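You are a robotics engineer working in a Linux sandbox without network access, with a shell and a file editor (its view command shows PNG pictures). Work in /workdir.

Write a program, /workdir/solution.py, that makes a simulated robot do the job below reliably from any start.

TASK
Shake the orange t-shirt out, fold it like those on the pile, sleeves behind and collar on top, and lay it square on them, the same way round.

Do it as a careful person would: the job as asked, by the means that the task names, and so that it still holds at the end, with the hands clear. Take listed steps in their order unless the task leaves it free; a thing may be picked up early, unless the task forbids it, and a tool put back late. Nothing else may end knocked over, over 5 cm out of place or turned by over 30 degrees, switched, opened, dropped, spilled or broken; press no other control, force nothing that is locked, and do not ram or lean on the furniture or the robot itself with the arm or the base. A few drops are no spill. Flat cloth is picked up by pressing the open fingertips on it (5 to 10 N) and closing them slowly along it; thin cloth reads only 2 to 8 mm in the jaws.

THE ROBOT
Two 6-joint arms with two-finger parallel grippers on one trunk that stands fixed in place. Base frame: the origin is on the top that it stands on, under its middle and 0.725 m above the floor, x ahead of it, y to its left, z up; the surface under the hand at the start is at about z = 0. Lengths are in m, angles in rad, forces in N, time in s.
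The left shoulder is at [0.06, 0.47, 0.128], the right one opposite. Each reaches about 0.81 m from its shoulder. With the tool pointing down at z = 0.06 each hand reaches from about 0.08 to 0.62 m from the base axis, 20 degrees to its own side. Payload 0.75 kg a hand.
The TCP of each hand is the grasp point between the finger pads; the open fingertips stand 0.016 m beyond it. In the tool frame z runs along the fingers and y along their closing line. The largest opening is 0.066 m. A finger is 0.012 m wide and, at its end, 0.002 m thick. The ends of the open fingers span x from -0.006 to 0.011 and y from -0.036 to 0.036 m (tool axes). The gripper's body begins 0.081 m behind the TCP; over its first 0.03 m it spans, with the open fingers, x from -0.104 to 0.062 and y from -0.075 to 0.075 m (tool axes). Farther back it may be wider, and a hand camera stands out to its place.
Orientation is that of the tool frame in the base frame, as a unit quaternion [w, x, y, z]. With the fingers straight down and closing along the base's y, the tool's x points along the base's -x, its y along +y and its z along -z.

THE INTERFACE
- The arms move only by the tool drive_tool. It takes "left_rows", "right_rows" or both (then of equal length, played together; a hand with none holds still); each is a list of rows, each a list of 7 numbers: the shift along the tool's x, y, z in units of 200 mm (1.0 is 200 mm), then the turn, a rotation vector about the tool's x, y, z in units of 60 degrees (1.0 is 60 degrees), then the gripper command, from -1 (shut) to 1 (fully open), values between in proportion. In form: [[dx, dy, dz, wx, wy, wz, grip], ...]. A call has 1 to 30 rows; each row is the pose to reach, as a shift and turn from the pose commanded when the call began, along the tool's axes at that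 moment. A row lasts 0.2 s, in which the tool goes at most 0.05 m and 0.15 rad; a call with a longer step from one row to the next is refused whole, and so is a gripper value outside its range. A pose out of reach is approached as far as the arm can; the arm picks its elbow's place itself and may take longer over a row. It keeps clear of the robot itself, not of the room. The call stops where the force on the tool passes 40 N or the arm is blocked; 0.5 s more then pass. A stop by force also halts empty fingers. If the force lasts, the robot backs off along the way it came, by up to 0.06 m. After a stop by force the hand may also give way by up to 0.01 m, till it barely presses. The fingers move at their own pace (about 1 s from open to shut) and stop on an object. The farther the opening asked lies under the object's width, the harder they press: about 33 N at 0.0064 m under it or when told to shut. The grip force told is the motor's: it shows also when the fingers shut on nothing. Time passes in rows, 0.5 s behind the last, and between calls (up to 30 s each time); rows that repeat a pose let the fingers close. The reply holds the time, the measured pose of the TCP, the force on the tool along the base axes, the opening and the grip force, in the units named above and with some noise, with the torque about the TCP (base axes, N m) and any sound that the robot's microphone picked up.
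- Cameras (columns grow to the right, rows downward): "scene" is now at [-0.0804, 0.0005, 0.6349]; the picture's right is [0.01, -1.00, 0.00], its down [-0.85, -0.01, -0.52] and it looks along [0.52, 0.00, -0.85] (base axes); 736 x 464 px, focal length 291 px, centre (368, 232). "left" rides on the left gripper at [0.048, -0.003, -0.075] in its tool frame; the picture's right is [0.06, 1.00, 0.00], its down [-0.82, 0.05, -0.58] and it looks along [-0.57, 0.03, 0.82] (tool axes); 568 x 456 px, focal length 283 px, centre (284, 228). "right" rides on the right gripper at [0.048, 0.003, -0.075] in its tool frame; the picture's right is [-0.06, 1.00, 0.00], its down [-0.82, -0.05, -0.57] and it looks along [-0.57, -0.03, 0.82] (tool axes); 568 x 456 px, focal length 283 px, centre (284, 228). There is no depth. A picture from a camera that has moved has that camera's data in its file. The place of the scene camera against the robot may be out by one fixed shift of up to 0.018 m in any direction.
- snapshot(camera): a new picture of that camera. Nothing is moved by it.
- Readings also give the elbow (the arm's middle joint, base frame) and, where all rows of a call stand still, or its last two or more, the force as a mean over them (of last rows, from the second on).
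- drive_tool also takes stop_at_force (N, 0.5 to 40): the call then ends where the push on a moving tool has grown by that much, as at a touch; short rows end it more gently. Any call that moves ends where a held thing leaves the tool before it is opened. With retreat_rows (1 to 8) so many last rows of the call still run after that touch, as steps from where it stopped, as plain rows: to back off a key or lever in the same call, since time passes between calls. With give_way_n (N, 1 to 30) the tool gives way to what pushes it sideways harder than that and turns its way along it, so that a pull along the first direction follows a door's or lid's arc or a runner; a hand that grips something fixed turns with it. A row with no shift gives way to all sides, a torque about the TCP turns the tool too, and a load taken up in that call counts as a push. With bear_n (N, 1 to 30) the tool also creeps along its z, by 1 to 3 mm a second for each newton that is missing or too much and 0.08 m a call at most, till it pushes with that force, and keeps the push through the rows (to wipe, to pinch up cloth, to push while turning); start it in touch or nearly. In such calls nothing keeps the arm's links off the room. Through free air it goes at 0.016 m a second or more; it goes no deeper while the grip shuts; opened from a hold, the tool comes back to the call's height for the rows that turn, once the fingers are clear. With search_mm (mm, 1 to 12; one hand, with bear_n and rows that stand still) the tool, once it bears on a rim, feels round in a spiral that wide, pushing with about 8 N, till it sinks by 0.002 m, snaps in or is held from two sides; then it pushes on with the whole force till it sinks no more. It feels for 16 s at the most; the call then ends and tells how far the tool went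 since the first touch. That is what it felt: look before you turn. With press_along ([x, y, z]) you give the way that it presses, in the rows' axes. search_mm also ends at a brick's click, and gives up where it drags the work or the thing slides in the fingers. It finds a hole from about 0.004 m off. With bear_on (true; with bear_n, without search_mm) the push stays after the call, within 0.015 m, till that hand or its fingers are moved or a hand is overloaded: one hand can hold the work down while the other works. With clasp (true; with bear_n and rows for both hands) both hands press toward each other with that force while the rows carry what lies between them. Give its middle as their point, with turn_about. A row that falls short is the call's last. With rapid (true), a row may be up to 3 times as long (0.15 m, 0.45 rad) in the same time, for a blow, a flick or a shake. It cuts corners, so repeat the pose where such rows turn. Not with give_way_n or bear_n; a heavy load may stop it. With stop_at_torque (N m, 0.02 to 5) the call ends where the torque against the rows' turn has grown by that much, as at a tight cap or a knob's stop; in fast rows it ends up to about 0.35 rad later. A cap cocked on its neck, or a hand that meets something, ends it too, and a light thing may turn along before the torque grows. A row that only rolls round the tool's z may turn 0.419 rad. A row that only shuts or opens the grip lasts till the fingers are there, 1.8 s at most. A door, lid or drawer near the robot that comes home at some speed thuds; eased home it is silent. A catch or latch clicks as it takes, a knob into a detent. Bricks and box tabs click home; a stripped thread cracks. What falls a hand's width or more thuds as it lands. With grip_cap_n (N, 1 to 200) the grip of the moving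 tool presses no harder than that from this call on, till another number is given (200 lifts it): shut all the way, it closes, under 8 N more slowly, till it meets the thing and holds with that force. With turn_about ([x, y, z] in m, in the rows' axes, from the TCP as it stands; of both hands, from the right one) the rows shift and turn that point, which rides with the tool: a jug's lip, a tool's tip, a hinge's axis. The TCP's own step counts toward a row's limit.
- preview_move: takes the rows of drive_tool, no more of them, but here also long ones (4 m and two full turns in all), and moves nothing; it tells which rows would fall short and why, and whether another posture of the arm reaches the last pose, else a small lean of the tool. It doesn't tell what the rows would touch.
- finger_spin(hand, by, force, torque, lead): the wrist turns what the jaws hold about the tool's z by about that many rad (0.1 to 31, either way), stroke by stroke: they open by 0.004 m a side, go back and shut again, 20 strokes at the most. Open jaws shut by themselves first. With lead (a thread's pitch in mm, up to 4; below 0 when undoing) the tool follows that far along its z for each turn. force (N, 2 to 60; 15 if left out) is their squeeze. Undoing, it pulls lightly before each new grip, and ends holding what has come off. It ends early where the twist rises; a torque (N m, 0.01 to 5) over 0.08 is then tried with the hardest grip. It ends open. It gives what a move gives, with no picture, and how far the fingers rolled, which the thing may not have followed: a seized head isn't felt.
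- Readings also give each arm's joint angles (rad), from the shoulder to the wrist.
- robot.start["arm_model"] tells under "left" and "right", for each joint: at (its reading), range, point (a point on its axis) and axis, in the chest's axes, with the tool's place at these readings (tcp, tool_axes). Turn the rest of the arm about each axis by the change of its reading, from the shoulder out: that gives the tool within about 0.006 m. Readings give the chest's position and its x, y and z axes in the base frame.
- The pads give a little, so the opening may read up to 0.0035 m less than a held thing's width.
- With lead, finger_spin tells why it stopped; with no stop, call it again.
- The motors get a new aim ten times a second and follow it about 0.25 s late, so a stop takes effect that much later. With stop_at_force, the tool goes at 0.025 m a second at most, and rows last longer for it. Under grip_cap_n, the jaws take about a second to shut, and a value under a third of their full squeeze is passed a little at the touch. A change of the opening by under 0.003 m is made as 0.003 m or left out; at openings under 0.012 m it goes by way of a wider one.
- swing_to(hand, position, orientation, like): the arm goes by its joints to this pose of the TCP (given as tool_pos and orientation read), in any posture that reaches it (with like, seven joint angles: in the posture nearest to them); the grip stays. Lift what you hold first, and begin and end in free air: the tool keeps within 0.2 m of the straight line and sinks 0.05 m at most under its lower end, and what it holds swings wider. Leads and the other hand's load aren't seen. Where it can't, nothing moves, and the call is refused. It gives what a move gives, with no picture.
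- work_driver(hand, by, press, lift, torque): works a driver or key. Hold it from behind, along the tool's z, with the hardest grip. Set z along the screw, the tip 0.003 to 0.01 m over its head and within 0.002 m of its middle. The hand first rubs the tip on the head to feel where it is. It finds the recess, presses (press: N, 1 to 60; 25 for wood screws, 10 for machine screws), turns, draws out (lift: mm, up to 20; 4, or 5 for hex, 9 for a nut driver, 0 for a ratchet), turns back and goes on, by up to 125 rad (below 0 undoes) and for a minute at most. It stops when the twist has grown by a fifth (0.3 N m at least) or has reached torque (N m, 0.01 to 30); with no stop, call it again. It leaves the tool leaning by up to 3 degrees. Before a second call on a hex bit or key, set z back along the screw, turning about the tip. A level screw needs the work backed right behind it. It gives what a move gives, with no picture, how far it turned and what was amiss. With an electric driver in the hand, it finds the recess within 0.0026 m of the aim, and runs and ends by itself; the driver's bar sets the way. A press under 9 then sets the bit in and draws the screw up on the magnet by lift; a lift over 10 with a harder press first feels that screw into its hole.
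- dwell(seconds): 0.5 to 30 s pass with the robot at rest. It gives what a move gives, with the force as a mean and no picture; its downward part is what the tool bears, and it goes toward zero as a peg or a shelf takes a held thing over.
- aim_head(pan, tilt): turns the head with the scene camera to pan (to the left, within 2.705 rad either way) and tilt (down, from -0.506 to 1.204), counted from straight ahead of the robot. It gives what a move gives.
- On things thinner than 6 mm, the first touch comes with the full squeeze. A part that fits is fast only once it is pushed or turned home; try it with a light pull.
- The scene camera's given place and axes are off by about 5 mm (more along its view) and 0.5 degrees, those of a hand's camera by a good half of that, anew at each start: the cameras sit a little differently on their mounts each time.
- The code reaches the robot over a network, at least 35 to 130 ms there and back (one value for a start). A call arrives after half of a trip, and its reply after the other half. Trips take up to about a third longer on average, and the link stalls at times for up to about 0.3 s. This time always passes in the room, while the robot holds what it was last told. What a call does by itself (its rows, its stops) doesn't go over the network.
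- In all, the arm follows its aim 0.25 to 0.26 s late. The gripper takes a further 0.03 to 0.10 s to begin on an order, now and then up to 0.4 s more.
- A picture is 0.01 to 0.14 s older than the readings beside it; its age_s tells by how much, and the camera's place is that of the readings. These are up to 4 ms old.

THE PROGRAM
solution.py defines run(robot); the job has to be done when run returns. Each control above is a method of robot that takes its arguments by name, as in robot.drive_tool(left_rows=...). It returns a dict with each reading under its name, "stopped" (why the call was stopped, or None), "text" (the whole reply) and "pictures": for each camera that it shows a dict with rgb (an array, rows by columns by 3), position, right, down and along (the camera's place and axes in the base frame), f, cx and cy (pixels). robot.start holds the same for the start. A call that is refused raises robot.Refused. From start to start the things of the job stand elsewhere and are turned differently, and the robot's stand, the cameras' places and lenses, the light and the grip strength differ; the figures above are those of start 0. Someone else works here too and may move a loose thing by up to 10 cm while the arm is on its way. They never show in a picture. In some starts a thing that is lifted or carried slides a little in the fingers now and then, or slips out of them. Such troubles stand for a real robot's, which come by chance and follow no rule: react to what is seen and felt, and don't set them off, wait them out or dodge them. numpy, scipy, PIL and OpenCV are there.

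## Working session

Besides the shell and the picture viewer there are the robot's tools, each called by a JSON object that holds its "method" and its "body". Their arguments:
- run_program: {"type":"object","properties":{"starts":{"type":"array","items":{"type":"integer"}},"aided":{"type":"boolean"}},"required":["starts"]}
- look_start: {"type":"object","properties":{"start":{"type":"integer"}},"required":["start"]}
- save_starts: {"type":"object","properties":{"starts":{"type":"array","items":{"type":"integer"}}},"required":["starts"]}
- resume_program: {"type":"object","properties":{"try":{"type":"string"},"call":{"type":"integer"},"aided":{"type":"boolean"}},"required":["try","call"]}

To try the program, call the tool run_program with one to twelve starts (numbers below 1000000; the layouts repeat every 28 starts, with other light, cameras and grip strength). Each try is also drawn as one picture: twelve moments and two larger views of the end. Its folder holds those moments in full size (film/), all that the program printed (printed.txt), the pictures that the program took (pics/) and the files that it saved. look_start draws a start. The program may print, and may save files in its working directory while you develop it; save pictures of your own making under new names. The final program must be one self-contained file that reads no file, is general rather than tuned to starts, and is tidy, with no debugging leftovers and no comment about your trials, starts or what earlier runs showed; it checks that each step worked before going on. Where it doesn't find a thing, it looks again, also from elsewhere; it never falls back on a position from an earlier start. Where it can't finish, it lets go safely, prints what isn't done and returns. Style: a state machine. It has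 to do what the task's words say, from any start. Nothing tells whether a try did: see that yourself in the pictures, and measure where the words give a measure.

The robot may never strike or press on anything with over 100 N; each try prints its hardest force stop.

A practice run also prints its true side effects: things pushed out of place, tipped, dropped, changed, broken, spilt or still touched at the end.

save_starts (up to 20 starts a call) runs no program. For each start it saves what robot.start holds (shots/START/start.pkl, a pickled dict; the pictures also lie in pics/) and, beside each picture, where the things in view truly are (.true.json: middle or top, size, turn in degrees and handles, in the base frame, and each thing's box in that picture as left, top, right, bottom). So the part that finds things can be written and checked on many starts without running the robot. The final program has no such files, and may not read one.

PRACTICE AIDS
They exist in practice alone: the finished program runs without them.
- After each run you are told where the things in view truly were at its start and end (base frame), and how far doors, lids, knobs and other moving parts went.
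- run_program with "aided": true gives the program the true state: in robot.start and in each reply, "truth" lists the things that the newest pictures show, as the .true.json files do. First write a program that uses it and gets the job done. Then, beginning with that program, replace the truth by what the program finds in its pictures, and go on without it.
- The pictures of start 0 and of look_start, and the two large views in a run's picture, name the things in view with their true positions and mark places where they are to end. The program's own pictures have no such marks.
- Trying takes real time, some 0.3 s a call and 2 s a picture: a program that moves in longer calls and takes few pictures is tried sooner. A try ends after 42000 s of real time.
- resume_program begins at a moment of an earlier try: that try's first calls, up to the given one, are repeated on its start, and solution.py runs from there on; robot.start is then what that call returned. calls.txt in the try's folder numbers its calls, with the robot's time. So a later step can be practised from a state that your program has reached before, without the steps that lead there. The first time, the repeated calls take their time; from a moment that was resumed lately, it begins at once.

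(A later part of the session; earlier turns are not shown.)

```bash
cd /workdir/dev; cat lib.py; cat see.py; cat fitting.py
```

```text
import math
from collections import namedtuple

import cv2
import numpy as np
from scipy.ndimage import binary_fill_holes, map_coordinates
from scipy.optimize import least_squares
from scipy.spatial.transform import Rotation

HANDS = ('left', 'right')
OTHER = {'left': 'right', 'right': 'left'}
SIDE = {'left': 1.0, 'right': -1.0}
SHOULDER = {'left': np.array([0.06, 0.47, 0.128]), 'right': np.array([0.06, -0.47, 0.128])}
WRIST_TO_TCP = 0.2
WRIST_REACH = 0.58
TIP = 0.016
FULL_OPENING = 0.066
DOWN = Rotation.from_matrix(np.diag([-1.0, 1.0, -1.0]))
UP = np.array([0.0, 0.0, 1.0])


class Trouble(Exception):
    """A step did not work; the state machine lets go and looks again."""


def unit(v):
    return np.asarray(v, float) / max(np.linalg.norm(v), 1e-9)


def direction(angle):
    return np.array([math.cos(angle), math.sin(angle)])


def bearing(v):
    return math.atan2(v[1], v[0])


def wrap(angle, period=2 * math.pi):
    return (angle + period / 2) % period - period / 2


def at(xy, z):
    return np.array([xy[0], xy[1], z], float)


# ---------------------------------------------------------------- arms

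class Pose(namedtuple('Pose', 'p heading lean')):
    """TCP place, heading of the hand (across its closing line) and lean of the fingers."""

    def rotation(self):
        return (Rotation.from_rotvec([self.lean[1], -self.lean[0], 0.0])
                * Rotation.from_euler('z', self.heading) * DOWN)

    def wrist(self):
        return self.p - WRIST_TO_TCP * self.rotation().apply(UP)

    def moved(self, shift):
        return Pose(self.p + shift, self.heading, self.lean)

    def blend(self, other, t):
        return Pose(*(a + t * (b - a) for a, b in zip(self, other)))

    @staticmethod
    def of(p, rotation, near):
        z = rotation.apply(UP)
        lean = unit(z[:2]) * math.acos(np.clip(-z[2], -1, 1))
        twist = Rotation.from_rotvec([lean[1], -lean[0], 0.0]).inv() * rotation * DOWN.inv()
        return Pose(np.array(p, float), near + wrap(twist.as_rotvec()[2] - near), lean)


def outward(hand, p):
    return bearing(np.asarray(p)[:2] - SHOULDER[hand][:2])


def nearest_heading(hand, p, line):
    """The heading along a line that asks the least turn of the wrist."""
    return outward(hand, p) + wrap(line - outward(hand, p), math.pi)


def pose_for(hand, p, heading=None, level=False, least=0.0, lean=(0.0, 0.0)):
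    """The most upright pose that reaches p; with level, both fingertips are equally high."""
    p = np.asarray(p, float)
    radial = outward(hand, p)
    heading = radial if heading is None else heading
    way = direction(nearest_heading(hand, p, heading) if level else radial)
    leans = lean + np.arange(least, 1.6, 0.02)[:, None] * way
    angles = np.linalg.norm(leans, axis=1, keepdims=True)
    wrists = p - WRIST_TO_TCP * np.hstack([leans * np.sinc(angles / math.pi), -np.cos(angles)])
    spans = np.linalg.norm(wrists - SHOULDER[hand], axis=1)
    return Pose(p, heading, leans[np.argmax(spans <= max(WRIST_REACH, spans.min()))])


def tips_at(hand, point, heading, lean):
    """The pose that puts the fingertips at a point."""
    pose = pose_for(hand, point + TIP * UP, heading, lean=lean)
    return pose_for(hand, point - TIP * pose.rotation().apply(UP), heading, lean=lean)


def stretched(middle, line, span, z, inward=0.3, lean=(0.0, 0.0), twist=(0.0, 0.0), rise=0.0):
    """Both hands facing each other on a line; its bearing and its rise run from the right hand to the left."""
    way = direction(line)
    headings = np.add((line - math.pi, line), twist)
    return {h: tips_at(h, at(middle, z) + SIDE[h] / 2 * at(span * way, rise), heading, tilt - SIDE[h] * bow * way)
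            for h, heading, bow, tilt in zip(HANDS, headings, np.broadcast_to(inward, 2), np.broadcast_to(lean, (2, 2)))}


def through(*steps):
    return {h: [step[h] for step in steps] for h in steps[0]}


# Balls (x, y, z, radius) in the tool frame that together enclose a hand.
HAND_BALLS = np.array([(0, 0, -0.005, 0.02), (0, 0, -0.045, 0.035), (0, 0.043, -0.1, 0.034), (0, -0.043, -0.1, 0.034),
                       (-0.078, 0, -0.12, 0.034), (0.045, 0, -0.08, 0.02), (0, 0, -0.15, 0.04), (0, 0, -0.2, 0.04)])
LINK = 0.303
POST_RADIUS = 0.025


def hull(hand, pose):
    """The centres and radii of balls that enclose a hand and its forearm."""
    reach = pose.wrist() - SHOULDER[hand]
    rise = unit(np.cross(np.cross(reach, UP), reach)) * math.sqrt(max(LINK ** 2 - reach @ reach / 4, 0.0))
    forearm = np.linspace(SHOULDER[hand] + reach / 2 + rise, pose.wrist(), 6)
    centres = np.vstack([pose.p + pose.rotation().apply(HAND_BALLS[:, :3]), forearm])
    return centres, np.append(HAND_BALLS[:, 3], np.full(len(forearm), 0.04))


def clearance(poses):
    """The least gap between the two arms, and between either and the camera's post."""
    (a, ra), (b, rb) = (hull(h, poses[h]) for h in HANDS)
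    between = np.linalg.norm(a[:, None] - b, axis=2) - ra[:, None] - rb
    post = np.linalg.norm(np.vstack([a, b])[:, :2], axis=1) - np.append(ra, rb) - POST_RADIUS
    return min(between.min(), post.min())


def grip_value(opening):
    return float(np.clip(2 * opening / FULL_OPENING - 1, -1, 1))


class Arms:
    """Moves the hands through absolute poses by keeping track of the commanded ones."""

    def __init__(self, robot):
        self.robot = robot
        self.reading = dict(robot.start)
        self.pose = {h: self.measured(h) for h in HANDS}
        self.opening = {h: FULL_OPENING if self.width(h) > 0.03 else 0.0 for h in HANDS}

    def measured(self, hand):
        w, x, y, z = self.reading[hand + '_orientation']
        p = self.reading[hand + '_tool_pos']
        return Pose.of(p, Rotation.from_quat([x, y, z, w]), outward(hand, p))

    def width(self, hand):
        return self.reading[hand + '_width']

    def holds(self, hand):
        return self.opening[hand] == 0 and 0.001 <= self.width(hand) < 0.03

    def span(self):
        """The distance between the fingertips of the two hands."""
        left, right = (q.p + TIP * q.rotation().apply(UP) for q in self.pose.values())
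        return np.linalg.norm(left - right)

    def raised(self, hand, by, shift=(0.0, 0.0)):
        pose = self.pose[hand]
        return pose_for(hand, pose.p + at(shift, by), pose.heading, lean=pose.lean)

    def call(self, rows, **options):
        """One drive_tool call; rows maps a hand to its (pose, opening) list."""
        arguments = {}
        for hand, path in rows.items():
            origin, back = self.pose[hand].p, self.pose[hand].rotation().inv()
            arguments[hand + '_rows'] = [
                [*map(float, back.apply(q.p - origin) / 0.2),
                 *map(float, (back * q.rotation()).as_rotvec() / (math.pi / 3)), grip_value(opening)]
                for q, opening in path]
        reply = self.robot.drive_tool(**arguments, **options)
        self.reading.update(reply)
        for hand, path in rows.items():
            self.pose[hand], self.opening[hand] = path[-1]
            now = self.measured(hand)
            if reply['stopped']:
                self.pose[hand] = now
            elif 'bear_n' in options:
                self.pose[hand] = Pose(now.p - 0.004 * UP, *self.pose[hand][1:])
            elif np.linalg.norm(now.p - self.pose[hand].p) > 0.025:
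                self.pose[hand] = now
        return reply['stopped']

    def move(self, speed=0.24, opening=None, jaws_first=False, **routes):
        """Takes each named hand through its poses; both pass their n-th pose together."""
        routes = {h: list(r) if isinstance(r, list) else [r] for h, r in routes.items()}
        count = max(map(len, routes.values()))
        routes = {h: r + r[-1:] * (count - len(r)) for h, r in routes.items()}
        opening = {h: (opening or {}).get(h, self.opening[h]) for h in routes}
        step = 0.2 * speed
        turn = min(0.42, max(0.14, 3.3 * step))
        rapid = step > 0.049
        if not rapid:
            turn = 0.14
        rows, last = {h: [(self.pose[h], opening[h])] * jaws_first for h in routes}, dict(self.pose)
        for k in range(count):
            n = max(max(np.linalg.norm(r[k].p - last[h].p) / step,
                        (abs(r[k].heading - last[h].heading) + np.linalg.norm(r[k].lean - last[h].lean)) / turn)
                    for h, r in routes.items())
            n = max(1, math.ceil(n))
            for h, r in routes.items():
                rows[h] += [(last[h].blend(r[k], (i + 1) / n), opening[h]) for i in range(n)]
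                last[h] = r[k]
        total = len(next(iter(rows.values())))
        gaps = [clearance({**self.pose, **{h: r[i][0] for h, r in rows.items()}}) for i in range(total)]
        if min(gaps) < min(0.004, clearance(self.pose) - 0.002):
            log('GAPS', np.array(gaps))  #dev
            raise Trouble('no room for the hand')
        for i in range(0, total, 30):
            stop = self.call({h: r[i:i + 30] for h, r in rows.items()}, **({'rapid': True} if rapid else {}))
            if stop:
                raise Trouble(stop)

    def set_jaws(self, opening, *hands):
        for _ in range(3):
            if not self.call({h: [(self.pose[h], opening)] for h in hands}):
                break

    def shake(self, hands, stroke, times):
        rows = {}
        for h in hands:
            rest = self.pose[h]
            rows[h] = [(q, 0.0) for q in [rest.moved(stroke), rest] * times + [rest]]
        stop = self.call(rows, rapid=True)
        if stop:
            raise Trouble(stop)

    def pinch(self, hands, force=6.0):
        """Presses the open fingertips on the cloth under them and closes them slowly."""
        opening = self.opening[hands[0]]
        down = unit(sum(self.pose[h].rotation().inv().apply(-UP) for h in hands)).tolist()
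        openings = [opening] * 4 + list(np.linspace(opening, 0, 5))
        aims = {h: self.pose[h].moved(at(self.pose[h].p - self.measured(h).p, 0.0)) for h in hands}
        if self.call({h: [(aims[h], k) for k in openings] for h in hands}, bear_n=force, press_along=down):
            self.set_jaws(0.0, *hands)


# ---------------------------------------------------------------- pictures

MAP_STEP = 0.002
MAP_X = (-0.25, 0.8)
MAP_Y = (-0.6, 0.6)


def project(picture, points):
    d = np.asarray(points, float) - picture['position']
    depth = np.maximum(d @ picture['along'], 1e-6)
    return np.stack([picture['cx'] - 0.5 + picture['f'] * (d @ picture['right']) / depth,
                     picture['cy'] - 0.5 + picture['f'] * (d @ picture['down']) / depth], -1)


def sample(image, picture, points):
    uv = np.clip(project(picture, points), -1e4, 1e4).astype(np.float32)
    return cv2.remap(image, uv[..., 0], uv[..., 1], cv2.INTER_LINEAR)


def map_points(z):
    xs, ys = np.arange(*MAP_X, MAP_STEP), np.arange(*MAP_Y, MAP_STEP)
    return np.stack(np.broadcast_arrays(xs[:, None], ys[None, :], z), -1)


def cell_to_xy(rows, columns):
    return np.stack([MAP_X[0] + MAP_STEP * np.asarray(rows), MAP_Y[0] + MAP_STEP * np.asarray(columns)], -1)


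class View:
    """A picture with its colours balanced on the table top."""

    def __init__(self, picture):
        self.picture = picture
        rgb = picture['rgb'].astype(np.float32)
        near = sample(rgb, picture, map_points(0.0)[150:330:4, 170:430:4]).reshape(-1, 3)
        grey = near[(near.max(1) < 1.45 * near.min(1))]
        grey = grey[grey.sum(1) > np.median(grey.sum(1))] if len(grey) > 20 else np.full((1, 3), 140.0)
        self.rgb = rgb / np.median(grey, 0).astype(np.float32)
        r, g, b = cv2.split(cv2.GaussianBlur(self.rgb, (0, 0), 0.6))
        self.orange = (r - g) / (r + g + b + 0.12)
        self.teal = (g - r) / (r + g + b + 0.12)

    def cloth_mask(self, z=0.004):
        mask = (sample(self.orange, self.picture, map_points(z)) > 0.11).astype(np.uint8)
        mask = cv2.morphologyEx(mask, cv2.MORPH_OPEN, np.ones((2, 2), np.uint8))
        _, labels, stats, _ = cv2.connectedComponentsWithStats(mask)
        keep = stats[:, cv2.CC_STAT_AREA] > 120
        keep[0] = False
        return keep[labels].astype(np.uint8)

    def cloth_points(self, z=0.004):
        return cell_to_xy(*np.nonzero(self.cloth_mask(z)))

    def hanging_length(self, p):
        """How far the cloth hangs below the point p; 0 if nothing hangs there."""
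        zs = np.arange(min(p[2] - 0.06, 0.42), -0.02, -0.005)
        across = np.arange(-0.08, 0.08, 0.004)
        sheet = np.stack(np.broadcast_arrays(p[0], p[1] + across[None, :], zs[:, None]), -1)
        filled = (sample(self.orange, self.picture, sheet) > 0.11).any(1)
        if not filled[:8].any():
            return 0.0
        gaps = np.nonzero(~filled & (np.arange(len(zs)) > np.argmax(filled)))[0]
        return p[2] - (zs[gaps[0]] if len(gaps) else 0.0)


class Frame(namedtuple('Frame', 'origin yaw')):
    """Axes on the table: s runs along yaw, t to the right of it."""

    def axes(self):
        return np.array([direction(self.yaw - math.pi / 2), direction(self.yaw)])

    def xy(self, *ts):
        return self.origin + np.asarray(ts[0] if len(ts) == 1 else ts, float) @ self.axes()

    def local(self, xy):
        return (np.asarray(xy)[..., :2] - self.origin) @ self.axes().T


def along_line(corners, step):
    """Points and left-hand normals along a polygonal line."""
    points, normals = [], []
    for a, b in zip(np.asarray(corners, float), np.asarray(corners, float)[1:]):
        n = max(1, round(np.linalg.norm(b - a) / step))
        points += [a + (b - a) * (i + 0.5) / n for i in range(n)]
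        normals += [unit([a[1] - b[1], b[0] - a[0]])] * n
    return np.array(points), np.array(normals)


FOOT_EDGE = np.array([(0.168, 0.48), (0.168, 0.441), (0.103, 0.376), (0.016, 0.376), (-0.028, 0.422)])
POST_EDGE = [np.array([0.004, 0.0]) + 0.0545 * direction(a) for a in np.radians(np.arange(130, -131, -10))]


def camera_error(picture):
    """The shift of the scene camera that puts the robot's own feet and post where they belong."""
    lines = [along_line(line, 0.008) for line in (FOOT_EDGE, FOOT_EDGE[::-1] * [1, -1], POST_EDGE)]
    points, normals = (np.vstack(part) for part in zip(*lines))
    shade = np.log(cv2.GaussianBlur(picture['rgb'].astype(np.float32).mean(2), (0, 0), 0.6) + 10)
    best = np.zeros(3)
    for span, step in ((0.027, 0.003), (0.004, 0.001)):
        steps = np.arange(-span, span + 1e-6, step)
        shifts = best + np.stack(np.meshgrid(steps, steps, steps), -1).reshape(-1, 3)
        outer, inner = (sample(shade, picture, np.pad(points + k * normals, ((0, 0), (0, 1))) - shifts[:, None])
                        for k in (0.003, -0.003))
        score = np.tanh((outer - inner) / 0.6).mean(1) - 40 * shifts[:, 2] ** 2
        best = shifts[np.argmax(score)]
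    return best


PILE_HEIGHT = 0.042
Pile = namedtuple('Pile', 'frame width length')


def find_pile(view):
    """The top shirt of the pile, its frame pointing away from the collar; None if it is not seen whole."""
    mask = (sample(view.teal, view.picture, map_points(0.9 * PILE_HEIGHT)) > 0.09).astype(np.uint8)
    mask = cv2.morphologyEx(mask, cv2.MORPH_OPEN, np.ones((5, 5), np.uint8))
    for contour in cv2.findContours(mask, cv2.RETR_EXTERNAL, cv2.CHAIN_APPROX_NONE)[0]:
        if not 0.03 < cv2.contourArea(contour) * MAP_STEP ** 2 < 0.06:
            continue
        edge = cell_to_xy(contour[:, 0, 1], contour[:, 0, 0])

        def box(yaw):
            return np.percentile(Frame(np.zeros(2), yaw).local(edge), [5, 95], axis=0)

        yaw = min(np.radians(np.arange(0, 90, 0.5)), key=lambda a: np.prod(np.diff(box(a), axis=0)))
        if np.diff(np.diff(box(yaw), axis=0)[0]) < 0:
            yaw += math.pi / 2
        low, high = box(yaw)
        frame = Frame(Frame(np.zeros(2), yaw).xy((low + high) / 2), yaw)
        t, s = frame.local(edge).T
        middle = abs(t) < 0.02
        if s[middle & (s > 0)].mean() < -s[middle & (s < 0)].mean():
            frame = Frame(frame.origin, wrap(yaw + math.pi))
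        return Pile(frame, *(high - low))
    return None


# The shirt's outline lying flat, as (t, s): t across it, s toward the collar, which ends at s = 0.
NECK, COLLAR, SEAM = (0.0, -0.014), (0.056, 0.0), (0.147, -0.044)
CUFF, CUFF_END, ARMPIT, HEM = (0.258, -0.113), (0.202, -0.19), (0.158, -0.179), (0.153, -0.424)
NECK_LINE = [(-COLLAR[0], 0.0), (-0.035, -0.011), NECK, (0.035, -0.011), COLLAR]
SHOULDER_LINE = NECK_LINE[2:] + [SEAM, CUFF, CUFF_END, ARMPIT, (0.156, -0.24)]
CORNER_LINE = [(0.155, -0.32), HEM, (-0.02, HEM[1])]
YOKE_LINE = [(-0.085, -0.014)] + NECK_LINE + [(0.085, -0.014)]

Match = namedtuple('Match', 'frame quality')
Band = namedtuple('Band', 'frame widths length ragged')


class Silhouette:
    """The shirt's shape on the table, seen from above."""

    def __init__(self, view, z=0.004):
        self.plain = view.cloth_mask(z)
        self.mask = binary_fill_holes(self.plain).astype(np.uint8)
        inner, outer = (cv2.distanceTransform(m, cv2.DIST_L2, 5) for m in (self.mask, 1 - self.mask))
        self.field = cv2.GaussianBlur(np.where(self.mask, inner - 0.5, 0.5 - outer) * MAP_STEP, (0, 0), 0.8)
        self.points = cell_to_xy(*np.nonzero(self.mask))

    def depth(self, xy):
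        """How far inside the cloth these points lie; negative outside."""
        cells = (np.asarray(xy, float) - (MAP_X[0], MAP_Y[0])) / MAP_STEP
        return map_coordinates(self.field, cells.reshape(-1, 2).T, order=1, mode='nearest').reshape(cells.shape[:-1])

    def edge(self, start, way):
        """The last point of cloth on a ray."""
        ray = np.asarray(start) + np.arange(0, 0.5, 0.001)[:, None] * unit(way)
        inside = np.nonzero(self.depth(ray) > 0)[0]
        if not len(inside):
            raise Trouble('the cloth is not where its outline says')
        return ray[inside[-1]]

    def band(self, guess, half):
        """The cloth as a straight band, measured from half before to half behind the origin of a rough frame."""
        stations = np.linspace(-half, half, 9)
        sides = np.array([[guess.local(self.edge(guess.xy(0, s), k * guess.axes()[0]))[0] for k in (-1, 1)]
                          for s in stations])
        slope, offset = np.polyfit(stations, sides.mean(1), 1)
        frame = Frame(guess.xy(offset, 0), guess.yaw - slope)
        widths = np.diff(sides)[:, 0]
        t, s = frame.local(self.points).T
        low, high = np.percentile(s, [0.3, 99.7])
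        return Band(Frame(frame.xy(0, (low + high) / 2), frame.yaw), widths, high - low, abs(t).max() - np.median(widths) / 2)

    def shows_print(self, frame):
        """Whether the print of the shirt's front shows on its chest."""
        t, s = frame.local(cell_to_xy(*np.nonzero(self.mask > self.plain))).T
        return np.sum((abs(t) < 0.06) & (abs(s + 0.15) < 0.08)) * MAP_STEP ** 2 > 3e-4

    def match(self, line, yaw, spread, near=None, within=0.06):
        """The best place for a clockwise stretch of outline whose middle lies near a point, if one is given."""
        points, normals = along_line(line, 0.006)
        middle = points.mean(0)
        coarse = cv2.GaussianBlur(self.mask.astype(np.float32), (0, 0), 1.5)[::2, ::2]
        cells = cell_to_xy(*(2 * np.indices(coarse.shape)))
        allowed = np.ones(coarse.shape) if near is None else np.linalg.norm(cells - near, axis=-1) < within
        size = int(np.linalg.norm(points - middle, axis=1).max() / (2 * MAP_STEP)) + 5
        best = (-1.0, None, None)
        for angle in yaw + np.linspace(-spread, spread, 2 * int(spread / 0.06) + 1):
            kernel = np.zeros((2 * size + 1, 2 * size + 1), np.float32)
            for offset in (-0.009, -0.004, 0.004, 0.009):
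                spots = Frame(np.zeros(2), angle).xy(points - middle + offset * normals) / (2 * MAP_STEP)
                np.add.at(kernel, tuple(np.round(spots).astype(int).T + size), -np.sign(offset))
            score = cv2.filter2D(coarse, -1, kernel, borderType=cv2.BORDER_CONSTANT) * allowed
            k = np.unravel_index(np.argmax(score), score.shape)
            if score[k] > best[0]:
                best = (score[k], cells[k], angle)

        def misfit(q):
            return self.depth(Frame(q[:2], q[2]).xy(points - middle))

        q = least_squares(misfit, [*best[1], best[2]], loss='cauchy', f_scale=0.003, x_scale=[1, 1, 8],
                          diff_step=None, max_nfev=25).x
        frame = Frame(Frame(q[:2], q[2]).xy(-middle), q[2])
        inner, outer = (self.depth(frame.xy(points + k * normals)) for k in (-0.006, 0.006))
        return Match(frame, float(np.mean((inner > 0) & (outer < 0))))
```

```bash
cd /workdir/dev; for f in harness.py ids.py variants.py build.sh dry.py fake.py endm.py fr.py sh.py hang.py util.py; do echo "=== $f"; cat $f; done
```

```text
=== harness.py

import pickle as _pk, time as _t
_LOG=open('log.txt','w'); V={}; CUR={'state':'','tag':None,'k':0}
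def log(*a):
    if a[0]=='STATE': CUR.update(state=a[1],k=0)
    if a[0]=='TAG': CUR['tag']=a[1]; return
    print(*[np.round(x,3) if isinstance(x,(np.ndarray,float,np.floating)) else x for x in a],file=_LOG); _LOG.flush()
class Spy:
    def __init__(s,robot):
        s.r=robot; s.start=robot.start; s.Refused=robot.Refused; s.n=0; s.rec=[]; s.truth=robot.start.get('truth'); s.arms=None; s.t0=_t.time()
    def shirt(s):
        T=[x for x in (s.truth or []) if 'orange' in x['name']]
        return T[0] if T else None
    def __getattr__(s,name):
        def f(**kw):
            if name=='snapshot':
                tag=CUR['tag']; CUR['tag']=None
                if not tag: tag=CUR['state']+(str(CUR['k']) if CUR['k'] else ''); CUR['k']+=1
                CUR['last']=tag; log('LOOK',tag)
            cmd={h:(q.p.copy(),q.rotation().as_quat()) for h,q in s.arms.pose.items()} if s.arms else None
            rep=getattr(s.r,name)(**kw); s.n+=1
            if rep.get('truth'): s.truth=rep['truth']
            s.rec.append((name,kw,cmd,{k:v for k,v in rep.items() if k not in('pictures','text')}))
            if name=='snapshot':
                _pk.dump(s.rec,open('rec.pkl','wb')); T=s.shirt()
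                log(f'  #{s.n} snap',kw['camera'],*([T['own_corners'],T['neck'],T['lies_open']] if T else []))
            elif name=='drive_tool':
                hs=[h for h in HANDS if h+'_rows' in kw]
                log(f'  #{s.n} t={rep["clock"]} ({_t.time()-s.t0:.0f}s) n={len(kw[hs[0]+"_rows"])}',*[k for k in kw if 'rows' not in k and k!='press_along'],*[f'| {h[0]} {np.round(rep[h+"_tool_pos"],3).tolist()} F{rep[h+"_force"]} w{rep[h+"_width"]}' for h in hs],rep['stopped'] or '')
            return rep
        return f
def dev_start(robot):
    V.clear(); V.update(variant(start_id(robot))); log('VARIANT',V)
    return Spy(robot)
=== ids.py
IDS={0: [0.3348, 0.3858, 0.3, -0.4705], 1: [0.3162, 0.4204, 0.2932, -0.4114], 2: [0.2607, 0.3864, 0.3002, -0.4698], 3: [0.3218, 0.3705, 0.3004, -0.4696], 4: [0.3367, 0.4742, 0.3003, -0.4701], 5: [0.2766, 0.3146, 0.2932, -0.4118], 6: [0.3072, 0.3771, 0.2931, -0.4114], 7: [0.2504, 0.3364, 0.2932, -0.4116], 8: [0.2974, 0.3705, 0.3002, -0.4693], 9: [0.3227, 0.4957, 0.3003, -0.4697], 10: [0.3268, 0.4486, 0.293, -0.4118], 11: [0.3253, 0.4488, 0.2934, -0.4118], 12: [0.2862, 0.4403, 0.3003, -0.4695], 13: [0.3512, 0.4587, 0.2929, -0.4114], 14: [0.3593, 0.4638, 0.3006, -0.4699], 15: [0.3702, 0.428, 0.3006, -0.4705], 16: [0.2763, 0.3517, 0.3001, -0.4706], 17: [0.2765, 0.3551, 0.3006, -0.4688], 18: [0.2754, 0.4204, 0.3003, -0.4707], 19: [0.3133, 0.4843, 0.2931, -0.4116], 20: [0.2832, 0.3732, 0.3001, -0.4699], 21: [0.2606, 0.3285, 0.2932, -0.4114], 22: [0.2795, 0.428, 0.3004, -0.4702], 23: [0.2862, 0.3067, 0.3002, -0.4701], 24: [0.3411, 0.438, 0.2932, -0.4118], 25: [0.3831, 0.4622, 0.2933, -0.4117], 26: [0.355, 0.4297, 0.3002, -0.4692], 27: [0.2902, 0.3399, 0.3004, -0.4697]}
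def start_id(robot):
    v=np.array(list(robot.start['left_tool_pos'][:2])+list(robot.start['right_tool_pos'][:2]))
    return min(IDS,key=lambda k:np.abs(v-IDS[k]).sum())
=== variants.py

def variant(s):
    return dict(troubles=0,turnz=[0.192,0.196][s%2],inset=[0.04,0.046,0.052][s%3],leans=[(0.65,0.0),(0.62,0.03),(0.52,0.18)][s//4%3],open=[0.056,0.05][s//2%2],
                mid=[0.0,-0.005][s//6%2],again=[0,1,1,0][s%4],lean3=[-0.25,-0.45][s//3%2],free=[0.03,0.02][s//4%2],wipe=[0.025,0.04][s//2%2])
=== build.sh
cd /workdir/dev; cat lib.py see.py fitting.py harness.py ids.py variants.py job.py > ../solution.py
=== dry.py
import os; os.chdir('/tmp')
import sys; sys.path.insert(0,'/workdir/dev')
from fake import *
exec(open('/workdir/solution.py').read())
def mirrored(line): return [(-t, s) for t, s in line[::-1]]
def poly(pts,hole=None):
    m=np.zeros(map_points(0).shape[:2],np.uint8)
    for p,c in((pts,1),(hole,0)):
        if p is not None: cv2.fillPoly(m,[((np.array(p)-(MAP_X[0],MAP_Y[0]))/MAP_STEP)[:,::-1].round().astype(np.int32)],c)
    return m
half=[NECK,(0.035,-0.011),COLLAR,SEAM,CUFF,CUFF_END,ARMPIT,HEM]; full=np.array(half+mirrored(half)); kite=np.array([(0,-.11),(.02,-.13),(0,-.17),(-.02,-.13)])
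strip=[NECK,(0.035,-0.011),COLLAR,(0.093,-0.016),(0.093,-0.424)]; strip=np.array(strip+mirrored(strip))
packet=[NECK,(0.035,-0.011),COLLAR,(0.093,-0.016),(0.093,-0.226)]; packet=np.array(packet+mirrored(packet))
def box(x,y,r=0.012): return poly([(x-r,y-r),(x+r,y-r),(x+r,y+r),(x-r,y+r)])
def shirt(anchor,xy,yaw,front=True):
    F=Frame(np.zeros(2),R(yaw)); F=Frame(np.array(xy)-F.xy(anchor),R(yaw)); return poly(F.xy(full),F.xy(kite) if front else None)
for sid in map(int,sys.argv[1:]):
    print('=====',sid); cnt={}
    Ls=iter([0.39,0.55]*15); View.hanging_length=lambda s,p: next(Ls)
    def mask(s,z=0):
        t=CUR['last']; cnt[t]=cnt.get(t,0)+1
        if t.startswith('find_tips'): return box(.17,.12) if job_ref[0].pose['left'].p[1]<.33 and job_ref[0].opening['left']==0 and (t=='find_tips1')==(JOB[0].holder=='left') else box(.17,-.06)
        if t=='spread':
            H=np.array([(.1,.3),(.3,.3),(.3,.08),(.24,-.03),(.1,-.13)])
            return poly(H*[1,-1]+[0,.17] if V.get('first')=='right' and cnt[t]==1 else H)
        if t=='take_collar': return poly([(.1,.3),(.24,.2),(.3,.08),(.3,-.13),(.1,-.13)])
        if t=='take_sleeve': return box(.28,.28)
        if t=='lay_by_sleeves': return shirt(HEM,(.3,.3),202)
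        if t.startswith('lay_by_diagonal'): return shirt((.093,-.044),(.19,0),200,not os.environ.get('BACK'))
        if t=='turn_over': return shirt((.093,-.044),(.205,-.166),250,cnt[t]>1)
        if t.startswith('take_strip') or t.startswith('fold_sides'): F=Frame(STRIP_MIDDLE-.235*direction(FOLD_LINE),FOLD_LINE+math.pi); return poly(F.xy(strip*(.94,1.02)),F.xy(kite))
        if t.startswith(('drape','release','inspect')): P=JOB[0].pile.frame; return poly(Frame(P.xy(0,-.114),P.yaw+math.pi).xy(packet),Frame(P.xy(0,-.114),P.yaw+math.pi).xy(kite))
        return box(.15,.13,.08)
    View.cloth_mask=mask
    f=Fake(sid); pic=__import__('util').loadpic(f'/workdir/runs/009_start{sid%12}/pics/002_scene.png'); f.pics=lambda c: pic
    zs=iter([0]*3+[1]*99); Spy.shirt=lambda s: dict(own_corners=[[0,0,float(JOB[0].__dict__.get('attempt',0))]]*4,neck=[0,0,0],lies_open=0)
    _log=log; JOB=[None]; job_ref=[None]; _init=Job.__init__
    def init(s,r): _init(s,r); JOB[0]=s; job_ref[0]=s.arms
    Job.__init__=init
    def log(*a):
        _log(*a)
        if a[0]=='STATE': print('      ',a[1],round(f.clock))
        if a[0]=='TROUBLE' or a[0] in('SHOULDER','HEM','STRIP','PACKET','SPREAD','FINAL') and os.environ.get('V'): print(*a)
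    f.pile=find_pile(View(pic)).frame; f.wall=find_pile(View(pic)).frame.origin@[.707,-.707]+.188; run(f); log=_log; Job.__init__=_init; print('       end',round(f.clock))
=== fake.py
"""Dry-run robot: checks row limits, reach, joint limits and clearances."""
import numpy as np, pickle, math
from scipy.spatial.transform import Rotation as Rot
from kin import ik, SH
class Refused(Exception): pass
def spheres(h,p,R):
    M=R.as_matrix(); out=[]
    for loc,r in [((0,0,0),.015),((0,0,-.04),.03),((0,.045,-.1),.033),((0,-.045,-.1),.033),((-.078,0,-.12),.034),((.045,0,-.085),.022),((0,0,-.14),.04),((0,0,-.2),.04)]:
        out.append((p+M@np.array(loc),r))
    w=p-0.2*M[:,2]; d=w-SH[h]; rr=np.hypot(d[0],d[1]); D=min(np.linalg.norm(d),.605)
    up=np.arctan2(d[2],rr)+np.arccos((.306**2+D*D-.09)/(2*.306*D)); e=SH[h]+.306*np.array([np.cos(up)*d[0]/rr,np.cos(up)*d[1]/rr,np.sin(up)])
    for t in np.linspace(0,1,7): out.append((e+t*(w-e),.04))
    return np.array([o[0] for o in out]),np.array([o[1] for o in out])
class Fake:
    Refused=Refused
    def __init__(s,sid=0,pics=None):
        s.start=pickle.load(open(f'/workdir/shots/{sid}/start.pkl','rb')); s.pics=pics; s.st=dict(s.start); s.clock=0; s.wall=.62; s.n=0
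        s.p={h:np.array(s.start[h+'_tool_pos']) for h in SH}
        s.R={h:Rot.from_quat(np.roll(s.start[h+'_orientation'],-1)) for h in SH}
    def rep(s):
        s.n+=1
        for h in SH:
            s.st[h+'_tool_pos']=s.p[h].tolist(); s.st[h+'_orientation']=np.roll(s.R[h].as_quat(),1).tolist()
            s.st[h+'_force']=[0,0,0]; s.st[h+'_moment']=[0,0,0]
        s.st['clock']=round(s.clock,1); s.st['stopped']=None
        return dict(s.st)
    def aim_head(s,**k): s.clock+=1; return s.rep()
    def dwell(s,seconds): s.clock+=seconds; return s.rep()
    def snapshot(s,camera):
        r=s.rep()
        if s.pics: r['pictures']={camera:s.pics(camera)}
        return r
    def drive_tool(s,**k):
        hs=[h for h in SH if h+'_rows' in k]; n=len(k[hs[0]+'_rows']); assert n<=30
        p0=dict(s.p); R0=dict(s.R); m=3 if k.get('rapid') else 1; worst={}
        def note(key,val,lim):
            if val<lim: worst[key]=min(worst.get(key,9),round(float(val),3))
        for i in range(n):
            for h in hs:
                r=np.array(k[h+'_rows'][i]); p=p0[h]+R0[h].apply(r[:3]*.2); R=R0[h]*Rot.from_rotvec(r[3:6]*np.pi/3)
                if np.linalg.norm(p-s.p[h])>.05*m+1e-9 or (R*s.R[h].inv()).magnitude()>.15*m+1e-9: raise Refused(f'row {i} {h}')
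                s.p[h]=p; s.R[h]=R; s.st[h+'_width']=max(0.006,(r[6]+1)*.033)
                q=ik(h,p,R); note(h+' reach',.606-q['d'],.012)
                if 'q' in q:
                    note(h+' pitch',q['q'][4],.25); note(h+' pitchmax',2.19-q['q'][4],.05); note(h+' roll',3.0-abs(q['q'][5]),.2); note(h+' elbow',3.1-q['q'][2],.1)
            S={h:spheres(h,s.p[h],s.R[h]) for h in SH}
            note('hands',(np.linalg.norm(S['left'][0][:,None]-S['right'][0][None],axis=2)-S['left'][1][:,None]-S['right'][1][None]).min(),.025)
            for h in hs:
                c,r=S[h]
                note(h+' post',(np.hypot(c[:,0]+.08*np.clip(c[:,2]-.0,0,1)/.63*0.5,c[:,1])-r-.025).min(),.025)
                note(h+' wall',(s.wall-(c[:,0]-c[:,1])/2**.5-r).min(),.02)
                if hasattr(s,'pile'):
                    e=np.maximum(np.column_stack([abs(s.pile.local(c))-(.095,.115),c[:,2]-.042]),0); note(h+' pile',(np.linalg.norm(e,axis=1)-r)[1:].min(),.012)
                note(h+' table',(c[2:,2]-r[2:]).min(),.015)
                b=np.linalg.norm(c[:8]-(SH[h]*[1,1,.4]),axis=1)-r[:8]-.1; note(h+' base',b.min(),.02)
        s.clock+=.2*n+.6
        if 'bear_n' in k:
            for h in hs: s.p[h]=s.p[h]-[0,0,.011]
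        if worst: print('  call',s.n+1,worst,{h:np.round(s.p[h],2).tolist() for h in hs})
        return s.rep()
=== endm.py
"""endm.py run : end state in the pile's frame"""
import pickle,sys,glob,numpy as np,math
run=sys.argv[1]
for s in sorted(int(d.split('start')[1]) for d in glob.glob(f'/workdir/runs/{run}_start*')):
    try: rec=pickle.load(open(f'/workdir/runs/{run}_start{s}/rec.pkl','rb'))
    except Exception as e: print(s,e); continue
    T=[r[3]['truth'] for r in rec if r[0]=='snapshot' and r[1]['camera']=='scene' and r[3].get('truth')]
    if not T: continue
    teal=[x for t in T for x in t if 'teal' in x['name']][-1]; o=[x for x in T[-1] if 'orange' in x['name']][0]
    if len(sys.argv)>2: print(teal,o); break
    c=np.array(teal['centre'])[:2]; a=math.radians(46); A=np.array([[math.sin(a),-math.cos(a)],[math.cos(a),math.sin(a)]])
    L=lambda p:np.round(1000*np.append(A@(np.array(p[:2])-c),p[2:])).astype(int).tolist()
    print(s,'B,A,C,D',[L(p) for p in o['own_corners']],'neck',L(o['neck']),'box',[L(p)[:2] for p in o['corners']],'top',o.get('top_z'),o['lies_open'])
=== fr.py
"""fr.py run tag frame [starts]: pictures rectified in the strip's or pile's frame"""
from sh import *
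import math
def rect(p,c,yaw,z,box,res):
    A=np.array([[math.sin(yaw),-math.cos(yaw)],[math.cos(yaw),math.sin(yaw)]])
    P=np.stack(np.meshgrid(np.arange(*box[0],res),np.arange(*box[1],res)[::-1]),-1)@A+c; P=np.dstack([P,np.full(P.shape[:2],z)])
    d=P-p['position']; zz=d@p['along']; u=p['cx']-.5+p['f']*(d@p['right'])/zz; v=p['cy']-.5+p['f']*(d@p['down'])/zz
    im=cv2.remap(cv2.cvtColor(p['rgb'],cv2.COLOR_RGB2BGR),u.astype('f4'),v.astype('f4'),cv2.INTER_CUBIC); return np.clip(im*(215/np.percentile(im,85)),0,255).astype('u1'),A
def grid(ims,cols):
    while len(ims)%cols: ims.append(ims[0]*0)
    cv2.imwrite('/workdir/dev/o.png',np.vstack([np.hstack(ims[i:i+cols]) for i in range(0,len(ims),cols)]))
if __name__=='__main__':
    run,tag,kind=sys.argv[1:4]; ims=[]
    S=[int(a) for a in sys.argv[4].split(',')] if len(sys.argv)>4 else sorted(int(d.split('start')[1]) for d in glob.glob(f'/workdir/runs/{run}_start*'))
    for s in S:
        L,cam=snaps(run,s)
        for t,f,T in ([L[-1]] if tag=='last' else [l for l in L if re.fullmatch(tag,l[0])]):
            p=load(f,cam); res=float(os.environ.get('RES',.001))
            if kind=='pile':
                teal=[x for l in L for x in (l[2] or []) if 'teal' in x['name']]
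                c=np.array(teal[-1]['centre'][:2]) if teal else np.array(eval(re.search(r'PILE (\[.*?\])',open(f'/workdir/runs/{run}_start{s}/log.txt').read())[1].replace('[ ','[').replace('  ',' ').replace(' ',',')))
                yaw=math.radians(46); z=.056; box=((-.165,.165),(-.165,.175)); r=(.0945,.1145)
            else: c=np.array([.218,-.018]); yaw=math.radians(62); z=.008; box=((-.15,.15),(-.28,.26)); r=(.086,.22)
            im,A=rect(p,c,yaw,z,box,res); q=lambda t,s_:(int((t-box[0][0])/res),int((box[1][1]-s_)/res))
            cv2.rectangle(im,q(-r[0],r[1]),q(r[0],-r[1]),(255,255,0),1); cv2.putText(im,f'{s} {t}',(10,22),0,.6,(255,0,255),2)
            o=[x for x in (T or []) if 'orange' in x['name']]
            if o and kind!='pile':
                l=lambda k:np.round(1000*A@(np.array(k[:2])-c)).astype(int).tolist()
                for k in o[0]['own_corners']+[o[0]['neck']]: cv2.circle(im,q(*(A@(np.array(k[:2])-c))),2,(255,255,0),-1)
                print(s,t,[l(k) for k in o[0]['own_corners']],l(o[0]['neck']),[l(k) for k in o[0]['corners']],o[0]['top_z'])
            ims.append(im)
    grid(ims,int(os.environ.get('COLS',6)))
=== sh.py
"""sh.py run tag [starts] : top-down sheet of the snapshot after LOOK tag"""
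from util import *
import glob,sys,re,os
def snaps(run,s):
    d=f'/workdir/runs/{run}_start{s}'; out=[]; tag=''; cam=np.zeros(3)
    fs=sorted(glob.glob(d+'/pics/*_scene.png')); rec=pickle.load(open(d+'/rec.pkl','rb'))
    T=[r[3].get('truth') for r in rec if r[0]=='snapshot' and r[1]['camera']=='scene']
    fs=fs[len(fs)-len(T):]; k=0
    for l in open(d+'/log.txt'):
        if l.startswith('LOOK'): tag=l[5:].strip()
        if l.startswith('TROUBLE'): tag='trouble'
        if l.startswith('CAM'): cam=np.array(re.findall(r'-?\d+\.\d*(?:e-?\d+)?',l),float)
        if ' snap scene' in l: out.append([tag,fs[k],T[k]]); k+=1
    return out,cam
def load(f,cam):
    p=loadpic(f); p['position']=p['position']+cam; return p
if __name__=='__main__':
    run,tags=sys.argv[1:3]; S=[int(a) for a in sys.argv[3].split(',')] if len(sys.argv)>3 and sys.argv[3]!='all' else sorted(int(d.split('start')[1]) for d in glob.glob(f'/workdir/runs/{run}_start*'))
    raw=len(sys.argv)>4 and sys.argv[4]=='raw'; ims=[]; res=float(os.environ.get('RES',0.0015)); cols=int(os.environ.get('COLS',4))
    box=eval(os.environ.get('BOX','(-0.08,0.56),(-0.32,0.36)'))
    for s in S:
        L,cam=snaps(run,s)
        for tag in tags.split(','):
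          for t,f,T in L:
            if t!=tag: continue
            p=load(f,cam)
            if raw: im=cv2.resize(cv2.cvtColor(p['rgb'],cv2.COLOR_RGB2BGR)[:400,130:650],None,fx=.9,fy=.9,interpolation=cv2.INTER_AREA)
            else: im=top(p,float(os.environ.get('Z',0.004)),*box,res)
            im=np.clip(im*(215/np.percentile(im,85)),0,255).astype('u1')
            T=[x for x in (T or []) if 'orange' in x['name']]
            if T and not raw:
                for k,c in enumerate(T[0]['own_corners']+[T[0]['neck']]):
                    q=(int((box[1][1]-c[1])/res),int((box[0][1]-c[0])/res)); cv2.circle(im,q,2,(255,255,0),-1)
            cv2.putText(im,f'{s} {t}',(30,40),0,.7,(255,0,255),2); ims.append(im)
    while len(ims)%cols: ims.append(ims[0]*0)
    cv2.imwrite('/workdir/dev/o.png',np.vstack([np.hstack(ims[i:i+cols]) for i in range(0,len(ims),cols)]))
=== hang.py
import pickle,numpy as np,math,sys,glob
exec(open('/workdir/dev/lib.py').read())
run=sys.argv[1]
for s in sorted(int(d.split('start')[1]) for d in glob.glob(f'/workdir/runs/{run}_start*')):
    rec=pickle.load(open(f'/workdir/runs/{run}_start{s}/rec.pkl','rb')); txt=open(f'/workdir/runs/{run}_start{s}/log.txt').read()
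    if 'hangP' not in txt: continue
    k=max(i for i,r in enumerate(rec) if 'bear_n' in r[1]); print('==',s)
    k0=max(i for i,r in enumerate(rec[:k]) if r[0]=='snapshot')
    for i,r in list(enumerate(rec))[k0:]:
        if r[0]!='snapshot' or r[1]['camera']!='scene': continue
        q=rec[k][3] if i==k0 else r[3]
        if q['left_width']>.015: continue
        P={h:Pose.of(q[h+'_tool_pos'],Rotation.from_quat(np.roll(q[h+'_orientation'],-1)),0) for h in HANDS}
        T={h:q.p+TIP*q.rotation().apply(UP) for h,q in P.items()}; c=(T['left']+T['right'])/2
        a=math.radians(64 if c[0]<.3 else 46); A=np.array([[math.sin(a),-math.cos(a),0],[math.cos(a),math.sin(a),0],[0,0,1]])
        o=[x for x in (r[3].get('truth') or []) if 'orange' in x['name']][0]; l=lambda p:(1e3*A@(np.array(p)-(c[0],c[1],0))).round().astype(int).tolist()
        print('  z',round(c[2]*1e3),'R-L',(1e3*A@(T['right']-T['left'])).round().astype(int).tolist(),'neck',l(o['neck']),'B,A',*map(l,o['own_corners'][:2]),'C,D',*map(l,o['own_corners'][2:]),'top',o['top_z'])
=== util.py
import pickle, json, cv2, numpy as np
def loadpic(path):
    im=cv2.cvtColor(cv2.imread(path),cv2.COLOR_BGR2RGB)
    j=json.load(open(path[:-4]+'.json'))
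    p={k:(np.array(v) if isinstance(v,list) else v) for k,v in j.items()}
    p['rgb']=im
    return p
def proj(p,X):
    d=np.asarray(X,float)-p['position']
    z=d@p['along']
    return np.stack([p['cx']+p['f']*(d@p['right'])/z,p['cy']+p['f']*(d@p['down'])/z],-1),z
def unproj(p,uv,z=0):
    uv=np.asarray(uv,float)
    r=((uv[...,0:1]-p['cx'])*p['right']+(uv[...,1:2]-p['cy'])*p['down'])/p['f']+p['along']
    return p['position']+r*((z-p['position'][2])/r[...,2:3])
def top(p,z=0,x=(-0.3,0.8),y=(-0.7,0.7),res=0.002,grid=True):
    xs=np.arange(x[1],x[0],-res); ys=np.arange(y[1],y[0],-res)
    X=np.stack(np.broadcast_arrays(xs[:,None],ys[None,:],z),-1)
    uv,d=proj(p,X); uv[d<=0]=-10
    im=cv2.remap(p['rgb'],uv[...,0].astype('f4')-.5,uv[...,1].astype('f4')-.5,cv2.INTER_CUBIC)
    im=cv2.cvtColor(im,cv2.COLOR_RGB2BGR)
    if grid:
        o=im.copy()
        for g in np.arange(-1,1.01,0.1):
            r=int(round((x[1]-g)/res)); c=int(round((y[1]-g)/res))
            cv2.line(o,(0,r),(im.shape[1],r),(0,255,255),1); cv2.line(o,(c,0),(c,im.shape[0]),(0,255,255),1)
        im=cv2.addWeighted(im,.8,o,.2,0)
        for g in np.arange(-1,1.01,0.1):
            r=int(round((x[1]-g)/res)); c=int(round((y[1]-g)/res))
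            cv2.putText(im,f'{g:.1f}',(2,r),0,.4,(0,255,255),1); cv2.putText(im,f'{g:.1f}',(c,12),0,.4,(0,255,255),1)
    return im
```

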